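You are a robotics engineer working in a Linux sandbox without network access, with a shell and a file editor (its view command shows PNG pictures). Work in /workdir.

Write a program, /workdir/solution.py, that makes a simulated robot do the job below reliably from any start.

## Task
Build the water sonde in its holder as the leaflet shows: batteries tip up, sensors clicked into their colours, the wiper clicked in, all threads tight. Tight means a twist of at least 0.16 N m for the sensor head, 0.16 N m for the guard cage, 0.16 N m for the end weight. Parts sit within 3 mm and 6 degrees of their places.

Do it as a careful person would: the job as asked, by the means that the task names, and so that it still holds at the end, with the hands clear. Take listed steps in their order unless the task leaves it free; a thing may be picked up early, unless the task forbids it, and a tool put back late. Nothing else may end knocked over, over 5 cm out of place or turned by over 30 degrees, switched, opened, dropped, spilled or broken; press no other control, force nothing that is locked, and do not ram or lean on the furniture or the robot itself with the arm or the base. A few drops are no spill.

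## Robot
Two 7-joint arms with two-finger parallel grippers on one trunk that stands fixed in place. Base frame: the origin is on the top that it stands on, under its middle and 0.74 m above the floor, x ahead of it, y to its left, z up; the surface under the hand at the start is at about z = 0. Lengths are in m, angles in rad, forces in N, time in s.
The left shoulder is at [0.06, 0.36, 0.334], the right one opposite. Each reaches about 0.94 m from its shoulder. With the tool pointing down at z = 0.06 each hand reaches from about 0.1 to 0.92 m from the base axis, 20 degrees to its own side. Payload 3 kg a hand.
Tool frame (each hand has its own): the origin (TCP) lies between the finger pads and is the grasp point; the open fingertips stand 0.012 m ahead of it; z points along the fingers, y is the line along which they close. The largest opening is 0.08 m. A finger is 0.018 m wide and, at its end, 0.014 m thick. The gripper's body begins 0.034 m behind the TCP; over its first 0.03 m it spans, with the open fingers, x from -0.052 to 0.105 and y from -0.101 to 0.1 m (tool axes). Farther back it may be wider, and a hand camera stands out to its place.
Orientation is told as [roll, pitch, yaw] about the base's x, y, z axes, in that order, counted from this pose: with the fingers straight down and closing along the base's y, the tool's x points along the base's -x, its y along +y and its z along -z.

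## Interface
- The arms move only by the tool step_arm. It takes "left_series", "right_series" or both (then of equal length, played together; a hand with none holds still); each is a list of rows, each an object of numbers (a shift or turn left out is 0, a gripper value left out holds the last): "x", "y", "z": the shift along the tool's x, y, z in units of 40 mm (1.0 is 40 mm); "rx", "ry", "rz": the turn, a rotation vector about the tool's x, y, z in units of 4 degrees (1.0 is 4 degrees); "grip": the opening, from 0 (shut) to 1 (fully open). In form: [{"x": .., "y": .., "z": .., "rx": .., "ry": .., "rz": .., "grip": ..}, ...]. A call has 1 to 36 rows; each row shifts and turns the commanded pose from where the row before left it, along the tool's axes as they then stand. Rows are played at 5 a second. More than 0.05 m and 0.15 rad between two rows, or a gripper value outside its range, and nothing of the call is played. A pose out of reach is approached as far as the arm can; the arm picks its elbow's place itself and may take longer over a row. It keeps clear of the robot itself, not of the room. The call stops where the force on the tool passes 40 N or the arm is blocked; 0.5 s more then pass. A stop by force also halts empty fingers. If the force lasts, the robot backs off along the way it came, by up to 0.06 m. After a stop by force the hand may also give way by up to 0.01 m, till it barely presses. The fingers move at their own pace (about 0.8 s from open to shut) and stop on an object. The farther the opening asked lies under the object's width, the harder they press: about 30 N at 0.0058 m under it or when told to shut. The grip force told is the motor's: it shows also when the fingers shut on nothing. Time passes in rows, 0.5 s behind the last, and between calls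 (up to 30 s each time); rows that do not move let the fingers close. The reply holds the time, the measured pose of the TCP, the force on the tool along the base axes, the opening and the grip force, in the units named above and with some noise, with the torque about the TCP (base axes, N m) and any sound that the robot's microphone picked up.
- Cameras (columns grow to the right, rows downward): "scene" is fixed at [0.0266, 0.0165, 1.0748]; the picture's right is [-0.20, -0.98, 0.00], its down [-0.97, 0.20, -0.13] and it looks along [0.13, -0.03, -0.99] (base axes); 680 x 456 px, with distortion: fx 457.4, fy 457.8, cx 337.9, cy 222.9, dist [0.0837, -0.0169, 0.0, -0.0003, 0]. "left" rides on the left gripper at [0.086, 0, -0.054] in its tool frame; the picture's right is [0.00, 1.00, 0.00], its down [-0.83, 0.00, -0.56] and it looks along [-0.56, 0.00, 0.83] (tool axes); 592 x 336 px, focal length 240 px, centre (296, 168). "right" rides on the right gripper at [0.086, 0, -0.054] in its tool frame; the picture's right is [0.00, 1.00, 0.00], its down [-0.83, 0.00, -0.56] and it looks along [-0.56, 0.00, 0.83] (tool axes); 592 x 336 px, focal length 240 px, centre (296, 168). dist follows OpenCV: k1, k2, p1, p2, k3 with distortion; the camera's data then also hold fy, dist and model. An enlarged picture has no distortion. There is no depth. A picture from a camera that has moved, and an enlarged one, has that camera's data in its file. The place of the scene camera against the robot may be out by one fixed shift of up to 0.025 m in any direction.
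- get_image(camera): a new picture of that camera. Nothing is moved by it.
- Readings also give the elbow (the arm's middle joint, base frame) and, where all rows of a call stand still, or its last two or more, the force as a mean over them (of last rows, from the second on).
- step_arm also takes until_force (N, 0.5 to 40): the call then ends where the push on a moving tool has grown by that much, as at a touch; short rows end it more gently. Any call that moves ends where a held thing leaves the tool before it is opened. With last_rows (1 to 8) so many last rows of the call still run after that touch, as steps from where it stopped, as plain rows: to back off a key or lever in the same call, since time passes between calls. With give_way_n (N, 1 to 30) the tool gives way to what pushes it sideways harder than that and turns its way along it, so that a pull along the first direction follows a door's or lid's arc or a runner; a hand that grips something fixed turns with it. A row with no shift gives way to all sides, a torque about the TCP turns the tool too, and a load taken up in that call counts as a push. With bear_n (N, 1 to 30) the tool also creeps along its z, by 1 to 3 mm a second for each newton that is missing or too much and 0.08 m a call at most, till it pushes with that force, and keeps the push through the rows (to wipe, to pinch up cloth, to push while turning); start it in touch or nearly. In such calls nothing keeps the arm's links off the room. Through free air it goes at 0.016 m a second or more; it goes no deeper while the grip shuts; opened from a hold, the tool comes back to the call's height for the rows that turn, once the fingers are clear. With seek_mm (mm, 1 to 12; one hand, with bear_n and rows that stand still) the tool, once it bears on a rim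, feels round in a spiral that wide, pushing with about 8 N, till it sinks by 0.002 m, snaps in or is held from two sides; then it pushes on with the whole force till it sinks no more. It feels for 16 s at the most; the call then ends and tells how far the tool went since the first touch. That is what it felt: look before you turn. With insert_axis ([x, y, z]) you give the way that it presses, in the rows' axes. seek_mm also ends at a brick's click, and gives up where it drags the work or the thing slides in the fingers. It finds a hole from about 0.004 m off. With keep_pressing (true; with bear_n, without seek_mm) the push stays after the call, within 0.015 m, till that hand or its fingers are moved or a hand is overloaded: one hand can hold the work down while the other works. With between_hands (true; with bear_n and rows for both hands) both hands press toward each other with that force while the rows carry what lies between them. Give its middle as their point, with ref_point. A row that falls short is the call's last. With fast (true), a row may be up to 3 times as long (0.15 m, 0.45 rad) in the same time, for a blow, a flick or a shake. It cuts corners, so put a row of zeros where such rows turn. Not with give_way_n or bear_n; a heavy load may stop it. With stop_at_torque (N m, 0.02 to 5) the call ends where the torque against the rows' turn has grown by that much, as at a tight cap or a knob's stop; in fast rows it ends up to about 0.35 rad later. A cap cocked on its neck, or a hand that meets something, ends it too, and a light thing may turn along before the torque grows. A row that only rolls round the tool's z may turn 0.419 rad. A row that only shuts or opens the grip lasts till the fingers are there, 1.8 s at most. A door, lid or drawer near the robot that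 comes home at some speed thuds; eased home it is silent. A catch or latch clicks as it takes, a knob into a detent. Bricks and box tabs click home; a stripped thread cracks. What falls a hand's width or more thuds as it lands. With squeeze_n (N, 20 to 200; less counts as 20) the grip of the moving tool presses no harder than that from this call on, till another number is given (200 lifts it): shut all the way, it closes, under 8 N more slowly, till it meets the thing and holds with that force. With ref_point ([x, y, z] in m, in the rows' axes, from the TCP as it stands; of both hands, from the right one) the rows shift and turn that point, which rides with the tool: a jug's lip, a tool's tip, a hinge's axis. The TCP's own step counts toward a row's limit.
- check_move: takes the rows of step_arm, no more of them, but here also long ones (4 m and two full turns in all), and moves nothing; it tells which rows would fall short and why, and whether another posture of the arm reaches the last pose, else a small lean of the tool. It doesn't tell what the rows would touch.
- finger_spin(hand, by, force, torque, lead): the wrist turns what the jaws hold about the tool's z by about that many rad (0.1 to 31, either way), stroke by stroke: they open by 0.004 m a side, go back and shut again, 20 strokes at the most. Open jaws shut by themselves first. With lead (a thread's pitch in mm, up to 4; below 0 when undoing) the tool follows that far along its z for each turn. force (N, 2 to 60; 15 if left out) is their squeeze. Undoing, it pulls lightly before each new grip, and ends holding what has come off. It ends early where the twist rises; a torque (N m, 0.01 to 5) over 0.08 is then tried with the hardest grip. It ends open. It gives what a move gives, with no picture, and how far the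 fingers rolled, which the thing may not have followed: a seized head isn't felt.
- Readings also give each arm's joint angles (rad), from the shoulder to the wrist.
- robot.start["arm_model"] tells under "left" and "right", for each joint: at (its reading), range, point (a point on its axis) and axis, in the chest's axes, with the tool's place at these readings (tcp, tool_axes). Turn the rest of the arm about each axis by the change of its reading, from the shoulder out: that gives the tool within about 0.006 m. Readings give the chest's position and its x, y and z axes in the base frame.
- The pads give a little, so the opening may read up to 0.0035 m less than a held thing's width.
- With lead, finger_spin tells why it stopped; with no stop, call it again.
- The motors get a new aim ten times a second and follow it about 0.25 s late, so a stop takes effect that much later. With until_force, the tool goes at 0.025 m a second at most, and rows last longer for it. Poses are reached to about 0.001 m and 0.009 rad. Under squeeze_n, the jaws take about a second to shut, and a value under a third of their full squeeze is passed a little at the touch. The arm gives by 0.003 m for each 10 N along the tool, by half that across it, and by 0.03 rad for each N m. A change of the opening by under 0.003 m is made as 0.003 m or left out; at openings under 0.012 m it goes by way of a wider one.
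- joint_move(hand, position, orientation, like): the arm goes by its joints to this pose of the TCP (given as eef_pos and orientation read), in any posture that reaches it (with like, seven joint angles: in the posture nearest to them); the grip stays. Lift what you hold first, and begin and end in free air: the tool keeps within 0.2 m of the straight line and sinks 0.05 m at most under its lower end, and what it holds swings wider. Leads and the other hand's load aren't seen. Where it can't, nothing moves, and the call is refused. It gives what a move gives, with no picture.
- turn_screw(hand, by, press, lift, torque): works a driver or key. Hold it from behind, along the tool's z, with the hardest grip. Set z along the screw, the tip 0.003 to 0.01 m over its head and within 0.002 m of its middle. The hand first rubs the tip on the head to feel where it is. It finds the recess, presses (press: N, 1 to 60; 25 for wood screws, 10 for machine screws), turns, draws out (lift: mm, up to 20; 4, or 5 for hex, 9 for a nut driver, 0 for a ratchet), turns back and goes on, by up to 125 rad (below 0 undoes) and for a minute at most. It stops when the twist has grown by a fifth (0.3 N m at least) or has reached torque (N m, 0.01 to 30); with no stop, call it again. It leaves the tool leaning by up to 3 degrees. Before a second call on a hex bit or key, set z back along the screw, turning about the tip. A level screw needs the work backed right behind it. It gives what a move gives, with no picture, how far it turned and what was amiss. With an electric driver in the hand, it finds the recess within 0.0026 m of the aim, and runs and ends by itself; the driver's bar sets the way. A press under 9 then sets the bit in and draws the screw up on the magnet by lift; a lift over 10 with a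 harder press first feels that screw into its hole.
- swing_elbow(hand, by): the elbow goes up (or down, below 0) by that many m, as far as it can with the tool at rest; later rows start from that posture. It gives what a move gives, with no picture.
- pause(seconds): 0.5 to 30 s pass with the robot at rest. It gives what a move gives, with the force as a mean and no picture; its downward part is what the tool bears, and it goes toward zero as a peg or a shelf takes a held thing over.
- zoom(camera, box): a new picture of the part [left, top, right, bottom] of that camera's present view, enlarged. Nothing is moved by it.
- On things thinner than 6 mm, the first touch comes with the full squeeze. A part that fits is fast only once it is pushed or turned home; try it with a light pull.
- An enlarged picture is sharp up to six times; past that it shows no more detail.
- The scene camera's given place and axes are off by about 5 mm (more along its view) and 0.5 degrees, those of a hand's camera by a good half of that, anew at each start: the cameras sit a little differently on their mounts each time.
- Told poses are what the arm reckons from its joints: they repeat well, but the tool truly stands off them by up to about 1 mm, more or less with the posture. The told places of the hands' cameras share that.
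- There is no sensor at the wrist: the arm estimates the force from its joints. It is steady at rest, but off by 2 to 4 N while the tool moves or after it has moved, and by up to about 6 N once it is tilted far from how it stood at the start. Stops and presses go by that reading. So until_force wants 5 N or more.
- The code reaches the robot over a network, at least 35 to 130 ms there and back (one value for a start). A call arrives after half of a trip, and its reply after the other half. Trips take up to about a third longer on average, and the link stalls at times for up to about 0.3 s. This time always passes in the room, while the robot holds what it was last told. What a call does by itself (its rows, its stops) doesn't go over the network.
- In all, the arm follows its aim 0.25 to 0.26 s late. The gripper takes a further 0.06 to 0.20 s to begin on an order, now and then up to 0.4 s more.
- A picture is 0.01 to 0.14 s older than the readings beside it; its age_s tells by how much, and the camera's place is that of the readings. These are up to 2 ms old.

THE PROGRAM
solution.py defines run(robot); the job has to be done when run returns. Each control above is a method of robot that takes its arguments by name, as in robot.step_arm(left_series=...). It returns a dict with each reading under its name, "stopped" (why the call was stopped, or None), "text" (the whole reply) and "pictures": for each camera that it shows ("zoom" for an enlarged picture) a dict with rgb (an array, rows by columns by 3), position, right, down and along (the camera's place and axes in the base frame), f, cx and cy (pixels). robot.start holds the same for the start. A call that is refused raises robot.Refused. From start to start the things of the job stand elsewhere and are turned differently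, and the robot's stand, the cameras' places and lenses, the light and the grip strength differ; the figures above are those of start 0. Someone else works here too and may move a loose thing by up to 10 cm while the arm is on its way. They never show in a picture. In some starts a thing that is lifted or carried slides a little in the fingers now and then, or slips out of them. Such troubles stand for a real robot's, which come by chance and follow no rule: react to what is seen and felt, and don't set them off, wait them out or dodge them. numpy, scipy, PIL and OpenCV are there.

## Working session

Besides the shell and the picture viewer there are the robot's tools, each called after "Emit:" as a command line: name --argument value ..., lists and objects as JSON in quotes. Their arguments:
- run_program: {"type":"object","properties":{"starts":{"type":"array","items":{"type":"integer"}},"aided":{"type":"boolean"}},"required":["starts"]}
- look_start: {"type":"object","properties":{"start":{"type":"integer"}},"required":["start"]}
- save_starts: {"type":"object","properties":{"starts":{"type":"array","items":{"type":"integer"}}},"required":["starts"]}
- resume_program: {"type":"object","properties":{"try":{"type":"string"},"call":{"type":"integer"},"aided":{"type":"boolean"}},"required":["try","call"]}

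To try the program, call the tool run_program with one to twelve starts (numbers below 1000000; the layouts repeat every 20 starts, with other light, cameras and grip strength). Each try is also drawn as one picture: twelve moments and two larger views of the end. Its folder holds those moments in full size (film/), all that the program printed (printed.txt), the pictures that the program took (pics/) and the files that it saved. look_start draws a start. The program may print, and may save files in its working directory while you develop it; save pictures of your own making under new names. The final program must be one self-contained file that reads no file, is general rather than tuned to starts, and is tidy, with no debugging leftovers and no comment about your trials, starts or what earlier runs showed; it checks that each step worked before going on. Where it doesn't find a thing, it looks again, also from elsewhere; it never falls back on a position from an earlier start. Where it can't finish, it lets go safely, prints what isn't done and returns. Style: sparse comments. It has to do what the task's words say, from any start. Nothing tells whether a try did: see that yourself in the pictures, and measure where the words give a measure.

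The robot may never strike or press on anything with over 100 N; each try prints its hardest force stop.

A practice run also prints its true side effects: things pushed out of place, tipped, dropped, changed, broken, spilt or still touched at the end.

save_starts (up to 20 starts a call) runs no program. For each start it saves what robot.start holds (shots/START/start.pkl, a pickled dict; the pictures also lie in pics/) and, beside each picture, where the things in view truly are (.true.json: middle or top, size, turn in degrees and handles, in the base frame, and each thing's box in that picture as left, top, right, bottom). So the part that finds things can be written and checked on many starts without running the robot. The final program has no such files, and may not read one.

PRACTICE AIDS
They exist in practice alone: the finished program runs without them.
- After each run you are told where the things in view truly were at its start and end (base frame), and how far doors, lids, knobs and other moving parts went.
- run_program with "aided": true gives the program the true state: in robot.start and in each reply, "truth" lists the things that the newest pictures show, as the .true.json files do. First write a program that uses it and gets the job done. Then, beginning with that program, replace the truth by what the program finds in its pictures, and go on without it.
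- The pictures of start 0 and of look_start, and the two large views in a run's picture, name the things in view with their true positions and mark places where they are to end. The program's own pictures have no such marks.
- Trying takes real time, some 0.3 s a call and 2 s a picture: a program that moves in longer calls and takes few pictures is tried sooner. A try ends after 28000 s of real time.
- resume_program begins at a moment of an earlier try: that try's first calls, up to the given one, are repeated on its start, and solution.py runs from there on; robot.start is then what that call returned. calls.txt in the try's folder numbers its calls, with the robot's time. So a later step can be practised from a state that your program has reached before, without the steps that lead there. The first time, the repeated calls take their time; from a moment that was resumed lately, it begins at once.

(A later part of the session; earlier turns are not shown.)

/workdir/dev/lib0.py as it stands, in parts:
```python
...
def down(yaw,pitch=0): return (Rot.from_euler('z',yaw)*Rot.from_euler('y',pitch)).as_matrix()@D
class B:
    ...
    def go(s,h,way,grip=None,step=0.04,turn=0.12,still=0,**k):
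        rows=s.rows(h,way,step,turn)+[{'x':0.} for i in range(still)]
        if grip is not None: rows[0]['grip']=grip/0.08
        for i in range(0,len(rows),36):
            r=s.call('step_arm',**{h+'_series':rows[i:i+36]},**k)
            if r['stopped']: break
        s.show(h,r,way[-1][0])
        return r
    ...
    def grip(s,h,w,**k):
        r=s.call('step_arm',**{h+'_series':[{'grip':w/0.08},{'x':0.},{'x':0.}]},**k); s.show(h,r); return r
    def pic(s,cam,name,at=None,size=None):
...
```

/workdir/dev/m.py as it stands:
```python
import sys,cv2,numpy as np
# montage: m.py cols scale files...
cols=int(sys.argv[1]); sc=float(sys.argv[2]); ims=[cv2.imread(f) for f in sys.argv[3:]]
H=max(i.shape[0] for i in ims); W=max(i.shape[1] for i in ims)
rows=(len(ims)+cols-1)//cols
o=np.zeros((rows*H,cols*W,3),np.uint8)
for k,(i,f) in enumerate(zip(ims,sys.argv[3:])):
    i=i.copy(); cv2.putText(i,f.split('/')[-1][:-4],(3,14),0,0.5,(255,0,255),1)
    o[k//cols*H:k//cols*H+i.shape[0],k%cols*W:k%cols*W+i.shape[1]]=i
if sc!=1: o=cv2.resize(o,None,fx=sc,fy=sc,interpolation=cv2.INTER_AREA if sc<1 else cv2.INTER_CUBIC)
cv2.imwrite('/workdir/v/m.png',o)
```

Emit:
run_program --starts '[3]' --aided true

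```text
start 3: the program ran to its end; ended at 160 s after 123 calls; force stops 4, the hardest at 159 N; side effects: sonde head is still touched; picture: runs/005_start3/film.png
truly, at the start (base frame, m): battery housing middle [0.458, 0.075, 0.037], turned -113.0 degrees; green battery middle [0.403, 0.292, 0.025], turned 9.0 degrees; green battery middle [0.447, -0.016, 0.025], turned -96.0 degrees; green battery middle [0.098, 0.181, 0.025], turned 22.0 degrees; green battery middle [0.441, 0.239, 0.025], turned 147.0 degrees; drying capsule middle [0.28, 0.191, 0.036], turned -108.0 degrees; sensor head middle [0.161, 0.045, 0.029], turned -3.0 degrees; acidity sensor middle [0.248, -0.279, 0.032], turned -102.0 degrees; conductivity sensor middle [0.294, -0.335, 0.036], turned -102.0 degrees; oxygen sensor middle [0.239, -0.323, 0.04], turned -102.0 degrees; turbidity sensor middle [0.303, -0.291, 0.044], turned -102.0 degrees; wiper middle [0.354, -0.137, 0.006], turned -73.0 degrees; guard cage middle [0.412, -0.289, 0.029], turned -127.0 degrees; end weight middle [0.17, -0.158, 0.01], turned 32.0 degrees; leaflet middle [0.638, -0.061, 0.133], turned -93.0 degrees; sample bottle middle [0.71, -0.42, 0.068], turned -107.0 degrees
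truly, at the end (base frame, m): battery housing middle [0.458, 0.075, 0.037], turned -114.0 degrees; green battery middle [0.403, 0.292, 0.025], turned 9.0 degrees; green battery middle [0.447, -0.016, 0.025], turned -96.0 degrees; green battery middle [0.098, 0.181, 0.025], turned 22.0 degrees; green battery middle [0.441, 0.239, 0.025], turned 147.0 degrees; drying capsule middle [0.28, 0.191, 0.036], turned -108.0 degrees; sensor head middle [0.353, -0.137, 0.227], turned 14.0 degrees; acidity sensor middle [0.248, -0.279, 0.032], turned -102.0 degrees; conductivity sensor middle [0.294, -0.335, 0.036], turned -102.0 degrees; oxygen sensor middle [0.239, -0.323, 0.04], turned -102.0 degrees; turbidity sensor middle [0.303, -0.291, 0.044], turned -102.0 degrees; wiper middle [0.355, -0.138, 0.006], turned -73.0 degrees; guard cage middle [0.52, -0.29, 0.029], turned -138.0 degrees; end weight middle [0.17, -0.158, 0.01], turned 32.0 degrees; cell block middle [0.294, 0.233, 0.012], turned -108.0 degrees; sensor block middle [0.266, -0.329, 0.015], turned -102.0 degrees
 0.2] M=[0.02, 0.09, 0.12] w=0.0579 g=34.2 stop=stopped in row 4 (right hand): the force on the tool passed its limit at 159 N (the readings are from after the stop); the commanded pose is now the measured one [('stops so far', '2, the hardest at 159 N'), ('stopped in row 4 (right hand)', 'the force on the tool passed its limit at 159 N (the readings are from after the stop); the commanded pose is now the measured one')]
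t=144.6 dt=1.6 right p=[ 0.3545 -0.1368  0.0468] o=[0.002, 0.0, 1.871] err=None F=[0.4, -0.4, -0.2] M=[0.05, 0.04, 0.12] w=0.0579 g=34.5 stop=None [('stops so far', '2, the hardest at 159 N')]
t=147.3 dt=4.5 right p=[0.3292 0.0005 0.2591] o=[-0.002, 0.0, 1.569] err=[-0.8  0.5 -0.9] F=[-0.3, -0.7, -0.6] M=[0.16, -0.16, -0.07] w=0.0579 g=34.4 stop=None [('stops so far', '2, the hardest at 159 N')]
t=150.6 dt=5.3 right p=[ 0.3312 -0.0005  0.2608] o=[-0.014, -1.22, 1.583] err=[ 1.2 -0.5  0.8] F=[2.6, -1.7, -1.0] M=[0.24, 0.19, 0.39] w=0.0579 g=33.8 stop=None [('stops so far', '2, the hardest at 159 N')]
t=155.5 dt=8.7 right p=[ 0.3541 -0.1377  0.0468] o=[0.001, 0.004, 1.874] err=[ 0.1 -0.7  4.3] F=[0.5, -0.8, 2.3] M=[-0.05, 0.25, 0.1] w=0.0579 g=34.1 stop=stopped in row 20 (right hand): the force on the tool passed its limit at 120 N (the readings are from after the stop); the commanded pose is now the measured one [('stops so far', '3, the hardest at 159 N'), ('stopped in row 20 (right hand)', 'the force on the tool passed its limit at 120 N (the readings are from after the stop); the commanded pose is now the measured one')]
t=156.8 dt=2.2 right p=[ 0.3549 -0.1377  0.0461] o=[0.03, 0.005, 1.875] err=[ 0.9 -0.7 33.1] F=[-0.1, 0.3, 5.5] M=[-0.17, 0.32, -0.01] w=0.0579 g=34.3 stop=stopped in row 4 (right hand): the force on the tool passed its limit at 51 N (the readings are from after the stop); the commanded pose is now the measured one [('stops so far', '4, the hardest at 159 N'), ('stopped in row 4 (right hand)', 'the force on the tool passed its limit at 51 N (the readings are from after the stop); the commanded pose is now the measured one')]
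t=157.9 dt=1.8 right p=[ 0.3549 -0.1377  0.0461] o=[0.028, 0.005, 1.873] err=None F=[1.2, 0.7, 0.2] M=[-0.06, 0.15, 0.08] w=0.0579 g=34.2 stop=None [('stops so far', '4, the hardest at 159 N')]
t=159.5 dt=2.8 right p=[ 0.3537 -0.1371  0.2327] o=[0.002, -0.002, 1.866] err=[-0.3 -0.1  0.2] F=[1.1, -0.4, -1.7] M=[0.06, 0.08, -0.06] w=0.0579 g=34.0 stop=None [('stops so far', '4, the hardest at 159 N')]
```

```bash
cd /workdir; cut -c1-230 runs/005_start3/printed.txt | head -34; python3 dev/m.py 3 0.75 runs/005_start3/{battery,sensor}_{top,pre,held,side,under}.png
```

```text
t=5.8 dt=2.9 left p=[0.3303 0.1999 0.2897] o=[-0.002, -0.981, -1.569] err=[ 0.3 -0.1 -0.3] F=[-0.8, -1.0, -1.6] M=[-0.02, 0.09, 0.23] w=0.0801 g=0.0 stop=None []
t=7.7 dt=1.2 right p=[ 0.3493 -0.2004  0.3499] o=[-0.002, -0.004, -0.002] err=[-0.7 -0.4 -0.1] F=[1.2, 0.4, 0.6] M=[0.04, 0.08, 0.05] w=0.0801 g=0.0 stop=None []
t=11.1 dt=1.7 right p=[0.4569 0.0754 0.1195] o=[0.002, 0.007, -0.002] err=[-1.1  0.4 -0.5] F=[-0.1, -0.1, 1.3] M=[0.05, -0.06, 0.04] w=0.075 g=0.0 stop=None []
t=12.9 dt=0.9 right p=[0.458  0.0752 0.0501] o=[-0.002, 0.0, -0.002] err=[0.  0.2 0.1] F=[0.9, -0.1, 0.0] M=[0.05, 0.04, -0.02] w=0.075 g=0.0 stop=None []
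t=14.5 dt=1.3 right p=[0.4579 0.0752 0.0501] o=[-0.002, 0.0, 0.007] err=None F=[1.3, 0.4, -0.1] M=[0.07, 0.15, 0.01] w=0.0576 g=34.0 stop=None []
t=19.4 dt=4.9 right p=[3.294e-01 1.000e-04 2.600e-01] o=[-0.002, 0.0, 1.564] err=[-0.6  0.1  0. ] F=[0.0, 0.2, -3.8] M=[0.03, -0.01, 0.02] w=0.0576 g=34.2 stop=None []
t=22.7 dt=3.6 right p=[0.3305 0.0005 0.2593] o=[0.005, -1.22, 1.567] err=[ 0.5  0.5 -0.7] F=[2.5, -2.1, -1.3] M=[0.09, 0.18, 0.35] w=0.0576 g=34.4 stop=None []
t=29.5 dt=6.9 right p=[0.4587 0.0757 0.0808] o=[0.002, -0.004, 0.005] err=[0.7 0.7 0.8] F=[0.5, 0.1, -2.2] M=[-0.05, -0.06, 0.08] w=0.0576 g=33.9 stop=None []
t=31.9 dt=2.6 right p=[0.4578 0.0751 0.0503] o=[0.0, -0.004, -0.003] err=[-0.2  0.1 -0.2] F=[-0.4, -0.6, -2.4] M=[0.17, -0.02, 0.13] w=0.0576 g=34.0 stop=None []
t=33.2 dt=0.8 right p=[0.4579 0.0752 0.0504] o=[0.004, 0.005, -0.004] err=None F=[-0.3, -0.6, -0.6] M=[0.12, -0.17, 0.08] w=0.0746 g=0.1 stop=None []
t=34.9 dt=0.9 right p=[0.4571 0.0754 0.2706] o=[0.0, -0.002, -0.003] err=[-0.9  0.4  0.6] F=[1.6, 0.1, -1.1] M=[-0.07, 0.17, 0.03] w=0.0746 g=0.1 stop=None []
t=39.5 dt=2.5 right p=[0.1617 0.0436 0.1061] o=[0.0, 0.007, 1.574] err=[ 0.7 -1.4  0.1] F=[0.6, 0.3, -0.3] M=[-0.2, -0.13, 0.09] w=0.0746 g=0.3 stop=None []
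t=41.3 dt=0.9 right p=[0.1607 0.0448 0.0354] o=[-0.003, 0.0, 1.574] err=[-0.3 -0.2 -0.6] F=[1.1, -1.1, 0.5] M=[0.11, 0.05, -0.04] w=0.0746 g=0.1 stop=None []
t=42.7 dt=1.3 right p=[0.1612 0.0455 0.0357] o=[0.002, -0.003, 1.574] err=None F=[1.5, -0.9, 1.0] M=[0.12, -0.1, 0.07] w=0.0579 g=34.3 stop=None []
t=45.8 dt=4.1 right p=[ 0.3291 -0.0007  0.2601] o=[-0.002, 0.0, 1.566] err=[-0.9 -0.7  0.1] F=[0.3, 1.1, -0.7] M=[-0.05, -0.02, 0.02] w=0.0579 g=33.7 stop=None []
t=49.1 dt=4.4 right p=[3.301e-01 2.000e-04 2.602e-01] o=[-0.002, -1.222, 1.571] err=[0.1 0.2 0.2] F=[3.1, -1.9, 0.5] M=[-0.02, 0.18, 0.47] w=0.0579 g=33.7 stop=None []
t=54.1 dt=6.9 right p=[0.1605 0.044  0.0662] o=[-0.002, -0.002, 1.582] err=[-0.5 -1.   0.2] F=[1.3, -0.2, -0.5] M=[-0.07, 0.05, 0.11] w=0.0579 g=33.9 stop=None []
t=56.2 dt=2.6 right p=[0.1616 0.0448 0.036 ] o=[0.0, 0.007, 1.564] err=[ 0.6 -0.2 -0.5] F=[0.7, -0.4, -0.7] M=[0.09, 0.08, 0.17] w=0.0579 g=34.2 stop=None []
t=57.6 dt=1.4 right p=[0.1616 0.0448 0.0357] o=[0.0, 0.007, 1.564] err=None F=[0.8, -0.5, -0.6] M=[0.11, 0.08, 0.17] w=0.0748 g=0.1 stop=None []
t=59.3 dt=2.0 right p=[0.1608 0.0444 0.2555] o=[0.0, -0.002, 1.573] err=[-0.2 -0.6 -0.5] F=[1.0, -0.4, -1.5] M=[0.1, 0.0, -0.1] w=0.0748 g=0.0 stop=None []
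t=61.5 dt=2.6 right p=[ 0.1707 -0.1558  0.225 ] o=[0.002, 0.0, 1.567] err=[  0.7   2.2 141.5] F=[0.6, -0.5, -1.2] M=[0.08, -0.07, 0.03] w=0.0748 g=0.0 stop=None [('right hand out of reach, approached as far as the arm can', 'row 7
t=62.4 dt=0.8 right p=[ 0.1715 -0.1547  0.2211] o=[0.005, 0.009, 1.567] err=[  1.5   3.3 207.6] F=[0.7, 0.0, -1.0] M=[-0.08, -0.09, 0.08] w=0.0748 g=0.1 stop=None [('right hand out of reach, approached as far as the arm can', 'row
t=63.9 dt=1.6 right p=[ 0.1714 -0.1548  0.2207] o=[0.005, 0.007, 1.567] err=None F=[0.5, 0.1, -0.1] M=[-0.09, -0.07, 0.01] w=0.0579 g=34.1 stop=None []
t=66.3 dt=3.0 right p=[ 3.307e-01 -3.000e-04  2.603e-01] o=[0.002, -0.001, 1.567] err=[ 0.7 -0.3  0.3] F=[0.0, -0.9, -1.4] M=[0.05, -0.09, 0.0] w=0.0579 g=34.0 stop=None []
t=69.5 dt=4.6 right p=[ 3.294e-01 -3.000e-04  2.609e-01] o=[-0.007, -1.222, 1.582] err=[-0.6 -0.3  0.9] F=[2.5, -2.1, -1.7] M=[0.34, 0.33, 0.45] w=0.0579 g=34.6 stop=None []
t=74.1 dt=7.1 right p=[ 0.1706 -0.156   0.2252] o=[0.003, 0.007, 1.572] err=[  0.6   2.  181.7] F=[-0.4, -0.1, -1.3] M=[0.0, -0.14, 0.11] w=0.0579 g=33.4 stop=None [('right hand out of reach, approached as far as the arm can', 'ro
t=75.9 dt=1.6 right p=[ 0.1717 -0.153   0.2164] o=[0.005, 0.009, 1.572] err=[  1.7   5.  202.4] F=[-0.4, -0.3, -1.4] M=[0.13, -0.17, 0.06] w=0.0579 g=34.2 stop=None [('right hand out of reach, approached as far as the arm can', 'r
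t=77.5 dt=1.5 right p=[ 0.1717 -0.153   0.2161] o=[0.003, 0.009, 1.572] err=None F=[-0.3, -0.3, -1.4] M=[0.14, -0.16, 0.05] w=0.0748 g=0.0 stop=None []
t=78.4 dt=1.1 right p=[ 0.1699 -0.1587  0.2333] o=[0.009, -0.002, 1.573] err=[-0.1 -0.7 -0.2] F=[0.4, -0.3, -1.1] M=[0.14, -0.08, 0.02] w=0.0748 g=0.0 stop=None []
t=81.3 dt=5.1 right p=[ 0.3028 -0.2922  0.1938] o=[0.0, -0.002, 0.608] err=[-0.2 -1.2 51.8] F=[0.4, 0.2, -1.3] M=[-0.04, -0.11, 0.14] w=0.0579 g=33.8 stop=None [('right hand out of reach, approached as far as the arm can', "row 12
t=82.1 dt=1.1 right p=[ 0.303  -0.2919  0.1934] o=[-0.001, -0.002, 0.609] err=[  0.   -0.9 121.4] F=[0.1, 0.2, -1.2] M=[0.01, -0.15, 0.14] w=0.0579 g=34.3 stop=None [('right hand out of reach, approached as far as the arm can', "r
t=83.3 dt=1.3 right p=[ 0.303  -0.2919  0.1934] o=[-0.001, -0.002, 0.609] err=None F=[0.0, 0.1, -1.1] M=[0.02, -0.15, 0.14] w=0.0576 g=33.9 stop=None []
t=86.5 dt=5.7 right p=[3.298e-01 2.000e-04 2.595e-01] o=[0.0, 0.002, 1.569] err=[-0.2  0.2 -0.5] F=[1.4, -0.8, -1.4] M=[0.09, 0.1, 0.03] w=0.0576 g=34.5 stop=None []
t=89.8 dt=5.6 right p=[ 3.303e-01 -3.000e-04  2.602e-01] o=[-0.004, -1.22, 1.571] err=[ 0.3 -0.3  0.2] F=[3.2, -2.7, -0.9] M=[0.31, 0.11, 0.51] w=0.0576 g=34.1 stop=None []
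```

View /workdir/v/m.png

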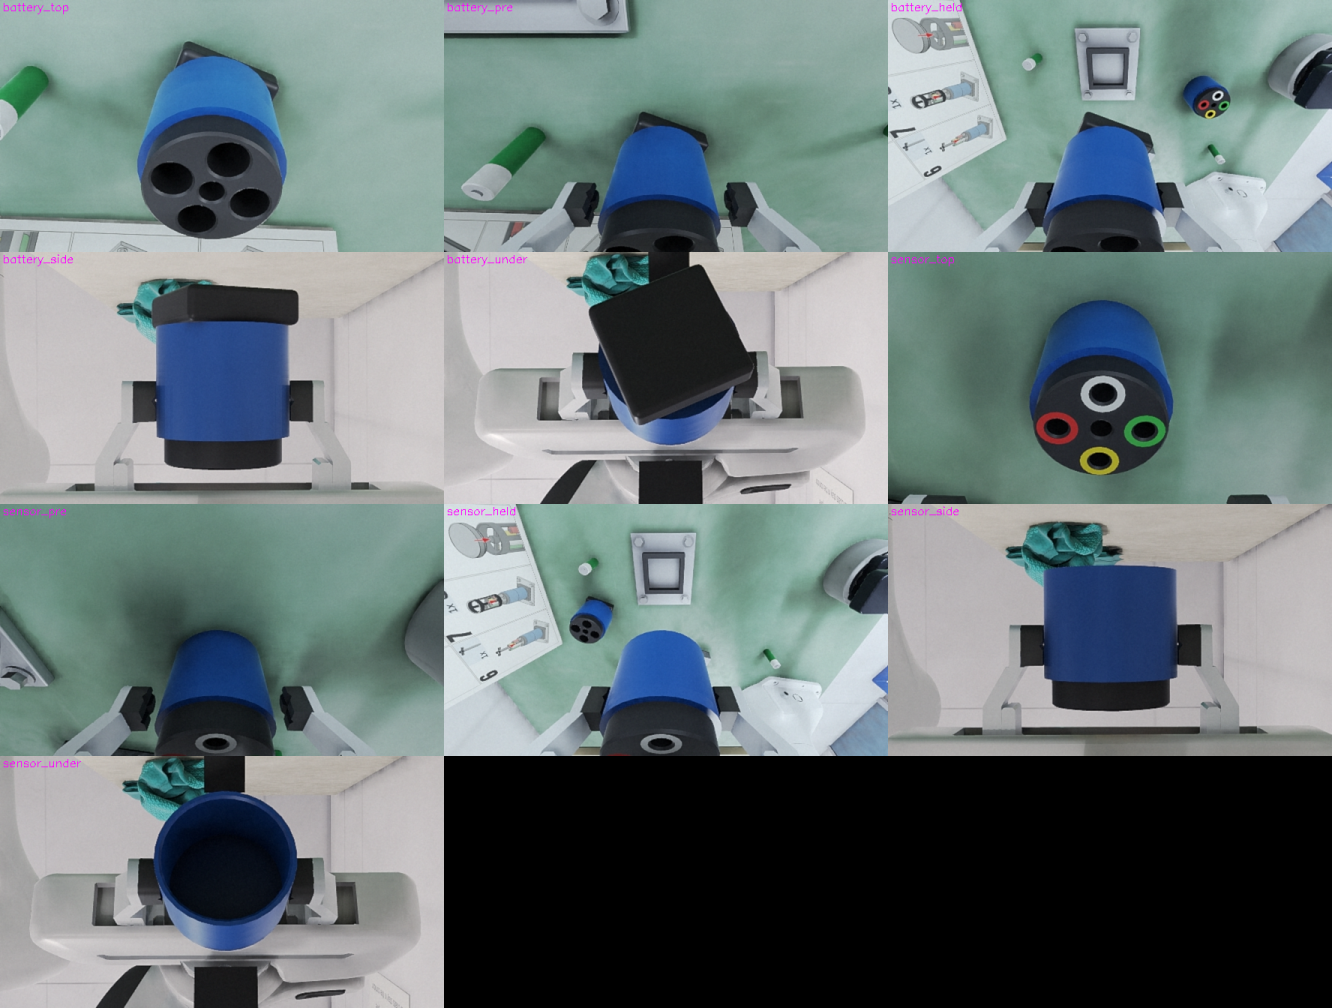

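```bash
cd /workdir; grep -n "out of reach" runs/005_start3/printed.txt | cut -c1-120,180-600 | head -12; python3 dev/m.py 3 0.75 runs/005_start3/{end_top,end_pre,end_side,turbidity_pre,guard_pre,guard_side}.png
```

```text
21:t=61.5 dt=2.6 right p=[ 0.1707 -0.1558  0.225 ] o=[0.002, 0.0, 1.567] err=[  0.7   2.2 141.5] F=[0.6, -0.5, -1.2] M=[ut of reach, approached as far as the arm can', 'row 7 (row 7: joint 2, 4 at its end (1 is at the shoulder); short by 0.029 m and 0.0 rad)')]
22:t=62.4 dt=0.8 right p=[ 0.1715 -0.1547  0.2211] o=[0.005, 0.009, 1.567] err=[  1.5   3.3 207.6] F=[0.7, 0.0, -1.0] M= out of reach, approached as far as the arm can', 'row 1 (row 1: joint 2, 4 at its end (1 is at the shoulder); short by 0.015 m and 0.0 rad)')]
26:t=74.1 dt=7.1 right p=[ 0.1706 -0.156   0.2252] o=[0.003, 0.007, 1.572] err=[  0.6   2.  181.7] F=[-0.4, -0.1, -1.3] d out of reach, approached as far as the arm can', 'row 18 (row 18: joint 2, 4 at its end (1 is at the shoulder); short by 0.029 m and 0.0 rad)')]
27:t=75.9 dt=1.6 right p=[ 0.1717 -0.153   0.2164] o=[0.005, 0.009, 1.572] err=[  1.7   5.  202.4] F=[-0.4, -0.3, -1.4] nd out of reach, approached as far as the arm can', 'row 2 (row 2: joint 2, 4 at its end (1 is at the shoulder); short by 0.006 m and 0.0 rad)')]
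30:t=81.3 dt=5.1 right p=[ 0.3028 -0.2922  0.1938] o=[0.0, -0.002, 0.608] err=[-0.2 -1.2 51.8] F=[0.4, 0.2, -1.3] M=[-0.t of reach, approached as far as the arm can', "row 12 (row 12: the arm would meet the robot's body; short by 0.013 m and 0.0 rad)")]
31:t=82.1 dt=1.1 right p=[ 0.303  -0.2919  0.1934] o=[-0.001, -0.002, 0.609] err=[  0.   -0.9 121.4] F=[0.1, 0.2, -1.2] nd out of reach, approached as far as the arm can', "row 1 (row 1: the arm would meet the robot's body; short by 0.017 m and 0.0 rad)")]
35:t=94.8 dt=9.2 right p=[ 0.3041 -0.2908  0.1845] o=[0.0, 0.002, 0.618] err=[ 1.1  0.2 82.5] F=[0.3, -0.1, -0.5] M=[0.1 of reach, approached as far as the arm can', "row 22 (row 22: the arm would meet the robot's body; short by 0.007 m and 0.0 rad)")]
36:t=95.5 dt=1.5 right p=[ 0.3042 -0.2908  0.1843] o=[-0.001, 0.002, 0.618] err=[  1.2   0.2 111.8] F=[0.1, -0.1, -0.8] d out of reach, approached as far as the arm can', "row 1 (row 1: the arm would meet the robot's body; short by 0.005 m and 0.0 rad)")]
39:t=98.9 dt=1.9 right p=[ 0.2486 -0.2785  0.267 ] o=[0.0, 0.0, 0.609] err=[  0.6   0.5 147. ] F=[0.2, 0.0, -1.4] M=[0.1 reach, approached as far as the arm can', 'row 3 (row 3: joint 2, 4 at its end (1 is at the shoulder); short by 0.035 m and 0.0 rad)')]
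40:t=99.8 dt=1.1 right p=[ 0.2497 -0.2787  0.2653] o=[0.005, 0.004, 0.611] err=[  1.7   0.3 215.3] F=[0.5, 0.2, -1.7] M=d out of reach, approached as far as the arm can', 'row 1 (row 1: joint 2, 4 at its end (1 is at the shoulder); short by 0.018 m and 0.0 rad)')]
44:t=111.6 dt=6.8 right p=[ 0.2493 -0.2794  0.2655] o=[0.004, 0.009, 0.618] err=[  1.3  -0.4 185.5] F=[-0.2, -0.2, -1.0]and out of reach, approached as far as the arm can', 'row 20 (row 20: joint 2, 4 at its end (1 is at the shoulder); short by 0.034 m and 0.0 rad)')]
45:t=113.5 dt=1.0 right p=[ 0.2528 -0.2783  0.2579] o=[0.005, 0.009, 0.609] err=[  4.8   0.7 207.4] F=[0.8, 0.7, -0.5] M out of reach, approached as far as the arm can', 'row 2 (row 2: joint 2, 4 at its end (1 is at the shoulder); short by 0.006 m and 0.0 rad)')]
```

View /workdir/v/m.png

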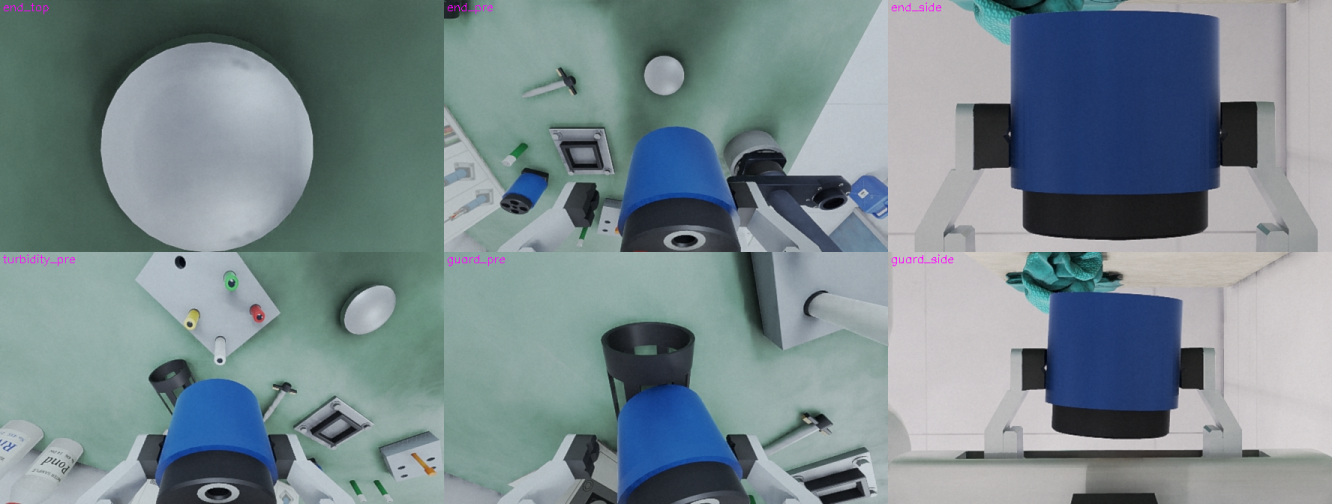

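```bash
cd /workdir; cat > solution.py <<'E'
import sys; sys.path.insert(0,'/workdir/dev')
from lib0 import *
def run(robot):
    b=B(robot)
    T={t['name']:t for t in robot.start['truth']}
    rad=np.radians
    b.go('left',[([0.35,0.3,0.35],down(0)),([0.33,0.2,0.29],down(rad(-90),rad(-56)))])
    b.go('right',[([0.35,-0.2,0.35],down(0))])
    P=np.array([0.33,0.0,0.26])
    def show(name,z,yaw,size=0.11,off=0.02,w=0.075,sh=0,tilts=(-70,)):
        c=np.array(T[name]['centre']); c[2]=z
        c[:2]+=sh*np.array([np.cos(yaw),np.sin(yaw)])
        n=name.split()[0]
        b.go('right',[(c+[0,0,0.22],down(yaw)),(c+[0,0,0.07],down(yaw))],grip=w,still=2)
        b.pic('right',n+'_top',at=T[name]['centre'],size=size)
        b.go('right',[(c,down(yaw))],step=0.02,still=2,until_force=8)
        b.pic('right',n+'_pre')
        b.grip('right',0,squeeze_n=20)
        b.go('right',[(c+[0,0,0.22],down(yaw)),(P,down(rad(90)))],still=2)
        b.pic('right',n+'_held')
        b.pic('left',n+'_side',at=P-[0,0,off],size=size)
        b.go('right',[(P,down(rad(90),rad(-70)))],still=2)
        b.pic('left',n+'_under',at=P+[0,off,0],size=size)
        b.go('right',[(P,down(rad(20)))],still=2)
        b.pic('left',n+'_side2',at=P-[0,0,off],size=size)
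        b.go('right',[(c+[0,0,0.22],down(yaw)),(c+[0,0,0.08],down(yaw))])
        b.go('right',[(c+[0,0,0.0005],down(yaw))],step=0.005,still=2,until_force=8)
        b.grip('right',w)
        b.go('right',[(c+[0,0,0.22],down(yaw))])
    if T['wiper']['centre'][1]<-0.1:
        b.go('right',[(P,down(rad(25)))],still=2)
        b.pic('left','pad1',at=P+[0.017,-0.036,0],size=0.04)
        b.go('right',[(P,down(rad(90)))],still=2)
        b.pic('left','pad2',at=P+[0.04,0,0],size=0.04)
        b.pic('left','hand',at=P+[0.0,0,0.05],size=0.2)
        show('end weight',0.0135,rad(40),off=0.005,size=0.07)
        show('turbidity sensor',0.072,rad(40),off=0.03,w=0.03)
        show('guard cage',0.029,rad(20),off=0.0,sh=-0.039)
    else:
        show('wiper',0.0125,rad(136-180),off=0.005,w=0.04)
        show('drying capsule',0.06,rad(60),off=0.02,w=0.04)
        show('acidity sensor',0.05,rad(45),off=0.02,w=0.03)
E
```

```text
(no output)
```

Emit:
run_program --starts '[16,7]' --aided true

```text
start 16: the program ran to its end; ended at 107 s after 70 calls; force stops 0; side effects: none; picture: runs/006_start16/film.png
truly, at the start (base frame, m): battery housing middle [0.455, 0.181, 0.037], turned 134.0 degrees; green battery middle [0.264, 0.23, 0.025], turned 24.0 degrees; green battery middle [0.277, 0.086, 0.025], turned 117.0 degrees; green battery middle [0.29, 0.309, 0.025], turned -74.0 degrees; green battery middle [0.383, 0.182, 0.025], turned 173.0 degrees; drying capsule middle [0.388, 0.28, 0.036], turned -90.0 degrees; sensor head middle [0.225, 0.011, 0.029], turned -64.0 degrees; acidity sensor middle [0.428, -0.22, 0.032], turned -95.0 degrees; conductivity sensor middle [0.48, -0.269, 0.036], turned -95.0 degrees; oxygen sensor middle [0.424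, -0.265, 0.04], turned -95.0 degrees; turbidity sensor middle [0.484, -0.224, 0.044], turned -95.0 degrees; wiper middle [0.304, -0.238, 0.006], turned 88.0 degrees; guard cage middle [0.46, -0.02, 0.029], turned -160.0 degrees; end weight middle [0.349, -0.14, 0.01], turned 64.0 degrees; leaflet middle [0.688, 0.026, 0.133], turned -89.0 degrees; cell block middle [0.388, 0.325, 0.012], turned -90.0 degrees
truly, at the end (base frame, m): battery housing middle [0.455, 0.181, 0.037], turned 134.0 degrees; green battery middle [0.264, 0.23, 0.025], turned 24.0 degrees; green battery middle [0.277, 0.086, 0.025], turned 117.0 degrees; green battery middle [0.29, 0.309, 0.025], turned -74.0 degrees; green battery middle [0.383, 0.182, 0.025], turned 173.0 degrees; drying capsule middle [0.388, 0.28, 0.036], turned -90.0 degrees; sensor head middle [0.225, 0.011, 0.029], turned -64.0 degrees; acidity sensor middle [0.428, -0.22, 0.032], turned -95.0 degrees; conductivity sensor middle [0.48, -0.269, 0.036], turned -95.0 degrees; oxygen sensor middle [0.424, -0.265, 0.04], turned -95.0 degrees; turbidity sensor middle [0.484, -0.224, 0.044], turned -95.0 degrees; wiper middle [0.304, -0.238, 0.006], turned 88.0 degrees; guard cage middle [0.459, -0.018, 0.029], turned 110.0 degrees; end weight middle [0.349, -0.141, 0.01], turned 64.0 degrees; cell block middle [0.388, 0.325, 0.012], turned -90.0 degrees; leaflet middle [0.688, 0.026, 0.133], turned -89.0 degrees
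004, 0.7] err=None F=[-1.1, -0.8, 0.6] M=[0.23, -0.07, 0.1] w=0.0299 g=0.1 stop=None []
t=75.4 dt=1.2 right p=[ 0.4843 -0.2225  0.2923] o=[-0.009, 0.002, 0.7] err=[0.3 1.5 0.3] F=[-0.4, 0.3, -0.7] M=[-0.02, 0.01, -0.02] w=0.0299 g=0.1 stop=None []
t=78.4 dt=1.3 right p=[ 0.4221 -0.033   0.0996] o=[0.0, 0.004, 0.349] err=[-1.3  0.3  0.6] F=[0.2, 0.5, 0.2] M=[0.0, 0.15, 0.04] w=0.075 g=0.1 stop=None []
t=82.3 dt=1.7 right p=[ 0.4229 -0.0327  0.0323] o=[0.003, 0.004, 0.351] err=[-0.5  0.6  3.3] F=[-2.1, -0.7, 1.7] M=[0.22, -0.08, 0.06] w=0.075 g=0.0 stop=stopped in row 5 (right hand): the force on the tool changed by as much as was asked; the commanded pose now lies on the row's line, as far along as the tool got [('stopped in row 5 (right hand)', "the force on the tool changed by as much as was asked; the commanded pose now lies on the row's line, as far along as the tool got")]
t=84.6 dt=1.3 right p=[ 0.4231 -0.0329  0.0321] o=[0.002, 0.004, 0.351] err=None F=[-1.4, -0.6, 0.5] M=[0.17, -0.1, 0.06] w=0.0572 g=19.0 stop=None []
t=89.1 dt=3.6 right p=[0.33   0.0005 0.2594] o=[0.0, 0.005, 1.573] err=[ 0.   0.5 -0.6] F=[0.9, -1.9, -0.4] M=[0.37, 0.04, 0.09] w=0.0572 g=19.1 stop=None []
t=92.7 dt=2.5 right p=[3.299e-01 1.000e-04 2.607e-01] o=[0.004, -1.222, 1.564] err=[-0.1  0.1  0.7] F=[-1.3, 0.0, -2.3] M=[0.42, 0.08, -0.08] w=0.0572 g=19.2 stop=None []
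t=96.7 dt=2.8 right p=[3.296e-01 2.000e-04 2.614e-01] o=[0.003, -0.005, 0.346] err=[-0.4  0.2  1.4] F=[0.1, -1.2, 1.0] M=[0.18, 0.05, -0.12] w=0.0572 g=18.6 stop=None []
t=99.1 dt=1.6 right p=[ 0.4227 -0.0335  0.1077] o=[0.006, 0.0, 0.351] err=[-0.7 -0.2 -1.3] F=[-1.1, -1.2, 0.6] M=[0.11, -0.04, 0.0] w=0.0572 g=19.5 stop=None []
t=103.2 dt=3.3 right p=[ 0.4233 -0.0333  0.0322] o=[-0.004, 0.0, 0.349] err=[-0.1  0.   2.7] F=[0.3, -1.3, -0.5] M=[0.1, 0.07, 0.07] w=0.0572 g=18.8 stop=stopped in row 18 (right hand): the force on the tool changed by as much as was asked; the commanded pose now lies on the row's line, as far along as the tool got [('stopped in row 18 (right hand)', "the force on the tool changed by as much as was asked; the commanded pose now lies on the row's line, as far along as the tool got")]
t=104.8 dt=0.9 right p=[ 0.4233 -0.0333  0.0321] o=[-0.003, 0.0, 0.35] err=None F=[0.4, -1.2, -0.6] M=[0.09, 0.08, 0.07] w=0.075 g=0.0 stop=None []
t=106.6 dt=1.0 right p=[ 0.4225 -0.0336  0.249 ] o=[-0.003, -0.002, 0.35] err=[-0.9 -0.3  0. ] F=[-0.8, -0.6, -0.3] M=[0.07, 0.0, 0.01] w=0.075 g=0.0 stop=None []

start 7: the program ran to its end; ended at 98 s after 62 calls; force stops 4, the hardest at 57 N; side effects: none; picture: runs/006_start7/film.png
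truly, at the start (base frame, m): battery housing middle [0.496, 0.12, 0.037], turned -33.0 degrees; green battery middle [0.205, 0.166, 0.025], turned -88.0 degrees; green battery middle [0.27, 0.369, 0.025], turned 8.0 degrees; green battery middle [0.206, -0.006, 0.025], turned 108.0 degrees; green battery middle [0.259, 0.042, 0.025], turned -102.0 degrees; drying capsule middle [0.481, 0.259, 0.036], turned -103.0 degrees; sensor head middle [0.299, 0.177, 0.029], turned 1.0 degrees; acidity sensor middle [0.294, -0.142, 0.032], turned -89.0 degrees; conductivity sensor middle [0.351, -0.186, 0.036], turned -89.0 degrees; oxygen sensor middle [0.295, -0.187, 0.04], turned -89.0 degrees; turbidity sensor middle [0.35, -0.141, 0.044], turned -89.0 degrees; wiper middle [0.287, -0.007, 0.006], turned 136.0 degrees; guard cage middle [0.406, -0.044, 0.029], turned 22.0 degrees; end weight middle [0.211, -0.335, 0.01], turned 53.0 degrees; cell block middle [0.492, 0.302, 0.012], turned -103.0 degrees; leaflet middle [0.681, 0.083, 0.133], turned -88.0 degrees
truly, at the end (base frame, m): battery housing middle [0.496, 0.12, 0.037], turned -33.0 degrees; green battery middle [0.205, 0.166, 0.025], turned -88.0 degrees; green battery middle [0.27, 0.369, 0.025], turned 8.0 degrees; green battery middle [0.206, -0.006, 0.025], turned 108.0 degrees; green battery middle [0.259, 0.042, 0.025], turned -102.0 degrees; drying capsule middle [0.481, 0.259, 0.036], turned -103.0 degrees; sensor head middle [0.299, 0.177, 0.029], turned 1.0 degrees; acidity sensor middle [0.293, -0.143, 0.032], turned -78.0 degrees; conductivity sensor middle [0.351, -0.186, 0.036], turned -89.0 degrees; oxygen sensor middle [0.295, -0.187, 0.04], turned -89.0 degrees; turbidity sensor middle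 [0.35, -0.141, 0.044], turned -89.0 degrees; wiper middle [0.273, -0.021, 0.006], turned 136.0 degrees; guard cage middle [0.406, -0.044, 0.029], turned 22.0 degrees; end weight middle [0.211, -0.335, 0.01], turned 53.0 degrees; sensor block middle [0.323, -0.186, 0.015], turned -89.0 degrees; cell block middle [0.492, 0.302, 0.012], turned -103.0 degrees
n the tool passed its limit at 57 N (the readings are from after the stop) (hand on the other arm); the commanded pose is now the measured one')]
t=69.3 dt=2.1 right p=[ 0.2888 -0.141   0.1248] o=[-0.005, 0.011, 0.777] err=[-5.2  1.   4.8] F=[-0.2, -0.3, 0.1] M=[0.23, -0.05, -0.07] w=0.0299 g=0.0 stop=None [('stops so far', '4, the hardest at 57 N')]
t=73.8 dt=2.3 right p=[ 0.2943 -0.1417  0.0498] o=[-0.007, -0.002, 0.785] err=[ 0.3  0.3 -0.2] F=[1.2, -1.4, 1.2] M=[0.15, 0.04, 0.03] w=0.0299 g=0.0 stop=None [('stops so far', '4, the hardest at 57 N')]
t=76.0 dt=1.7 right p=[ 0.2943 -0.1418  0.0496] o=[-0.007, -0.002, 0.785] err=None F=[1.4, -1.3, 1.4] M=[0.15, 0.06, 0.01] w=0.0119 g=17.8 stop=None [('stops so far', '4, the hardest at 57 N')]
t=80.7 dt=4.4 right p=[ 0.3319 -0.0012  0.2604] o=[0.007, -0.008, 1.566] err=[ 1.9 -1.2  0.4] F=[0.2, -0.2, 0.0] M=[0.16, -0.13, -0.07] w=0.0119 g=18.3 stop=None [('stops so far', '4, the hardest at 57 N')]
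t=84.3 dt=2.9 right p=[ 0.3293 -0.0004  0.2605] o=[0.002, -1.215, 1.567] err=[-0.7 -0.4  0.5] F=[-2.7, -3.0, 1.2] M=[0.4, -0.16, -0.46] w=0.0119 g=17.8 stop=None [('stops so far', '4, the hardest at 57 N')]
t=88.3 dt=3.4 right p=[0.3297 0.     0.2598] o=[0.002, -0.003, 0.354] err=[-0.3  0.  -0.2] F=[0.0, 1.3, 0.6] M=[0.04, -0.08, 0.03] w=0.0119 g=18.1 stop=None [('stops so far', '4, the hardest at 57 N')]
t=90.8 dt=1.8 right p=[ 0.2934 -0.142   0.13  ] o=[0.0, -0.004, 0.778] err=[-0.6  0.   0. ] F=[-0.1, 0.8, -0.6] M=[-0.15, -0.06, 0.03] w=0.0119 g=17.9 stop=None [('stops so far', '4, the hardest at 57 N')]
t=94.5 dt=3.1 right p=[ 0.2938 -0.1419  0.0615] o=[0.0, -0.004, 0.787] err=[-0.2  0.1 11. ] F=[-0.1, 0.6, 2.0] M=[0.08, -0.08, 0.08] w=0.0119 g=17.5 stop=stopped in row 15 (right hand): the force on the tool changed by as much as was asked; the commanded pose now lies on the row's line, as far along as the tool got [('stops so far', '4, the hardest at 57 N'), ('stopped in row 15 (right hand)', "the force on the tool changed by as much as was asked; the commanded pose now lies on the row's line, as far along as the tool got")]
t=96.3 dt=1.4 right p=[ 0.2939 -0.1419  0.0616] o=[0.0, -0.004, 0.787] err=None F=[0.0, 0.5, 2.1] M=[0.08, -0.09, 0.08] w=0.0299 g=0.1 stop=None [('stops so far', '4, the hardest at 57 N')]
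t=98.2 dt=1.0 right p=[ 0.294  -0.1404  0.2701] o=[-0.004, 0.002, 0.787] err=[0.  1.6 0.1] F=[-0.9, -1.0, 0.0] M=[0.41, -0.07, -0.15] w=0.0299 g=0.0 stop=None [('stops so far', '4, the hardest at 57 N')]
```

```bash
cd /workdir; grep -n "stopped in\|out of reach" runs/006_start7/printed.txt | cut -c1-90,150-330 | head -6; python3 dev/m.py 3 0.8 runs/006_start16/{pad1,pad2,hand,end_side,end_under,turbidity_side,turbidity_under,turbidity_held,guard_top,guard_side,guard_side2,guard_held}.png; cp v/m.png v/m1.png;  python3 dev/m.py 3 0.8 runs/006_start7/{wiper_top,wiper_held,wiper_side,wiper_under,wiper_side2,drying_top,drying_side,acidity_side,acidity_top}.png
```

```text
4:t=13.2 dt=2.4 right p=[ 0.2874 -0.0072  0.0256] o=[-0.005, 0.0, -0.768] err=[ 0.4 -0.2 11 stop=stopped in row 4 (right hand): the force on the tool changed by as much as was asked; the commanded pose now lies on the row's line, as far along as the tool got [('stopped i
10:t=37.3 dt=2.5 right p=[ 0.2867 -0.0072  0.0235] o=[-0.003, -0.004, -0.772] err=[-0.3 -017.2 stop=stopped in row 16 (right hand): the force on the tool changed by as much as was asked; the commanded pose now lies on the row's line, as far along as the tool got [('stopp
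13:t=44.7 dt=2.4 right p=[0.3954 0.1226 0.2589] o=[0.064, -0.018, 0.202] err=[ -85.6 -136.=0.0 stop=stopped in row 10 (left hand): the force on the tool passed its limit at 51 N (the readings are from after the stop) (hand on the other arm); the commanded pose is now the
14:t=46.1 dt=0.8 right p=[0.3966 0.1255 0.2555] o=[0.054, -0.015, 0.206] err=[ -84.4 -133.0.0 stop=stopped in row 1 (right hand): the force on the tool changed by as much as was asked (hand on the other arm); the commanded pose now lies on the row's line, as far along as
16:t=50.3 dt=0.9 right p=[0.438  0.168  0.2668] o=[0.075, -0.037, 0.578] err=[108.  168.   stop=stopped in row 5 (right hand): the force on the tool passed its limit at 48 N (the readings are from after the stop) (hand on the other arm); the commanded pose is now the mea
19:t=61.5 dt=1.7 right p=[0.4495 0.2011 0.2714] o=[0.009, -0.016, 0.988] err=[-31.5 -57.9 1 stop=stopped in row 8 (left hand): the force on the tool passed its limit at 56 N (the readings are from after the stop) (hand on the other arm); the commanded pose is now the mea
```

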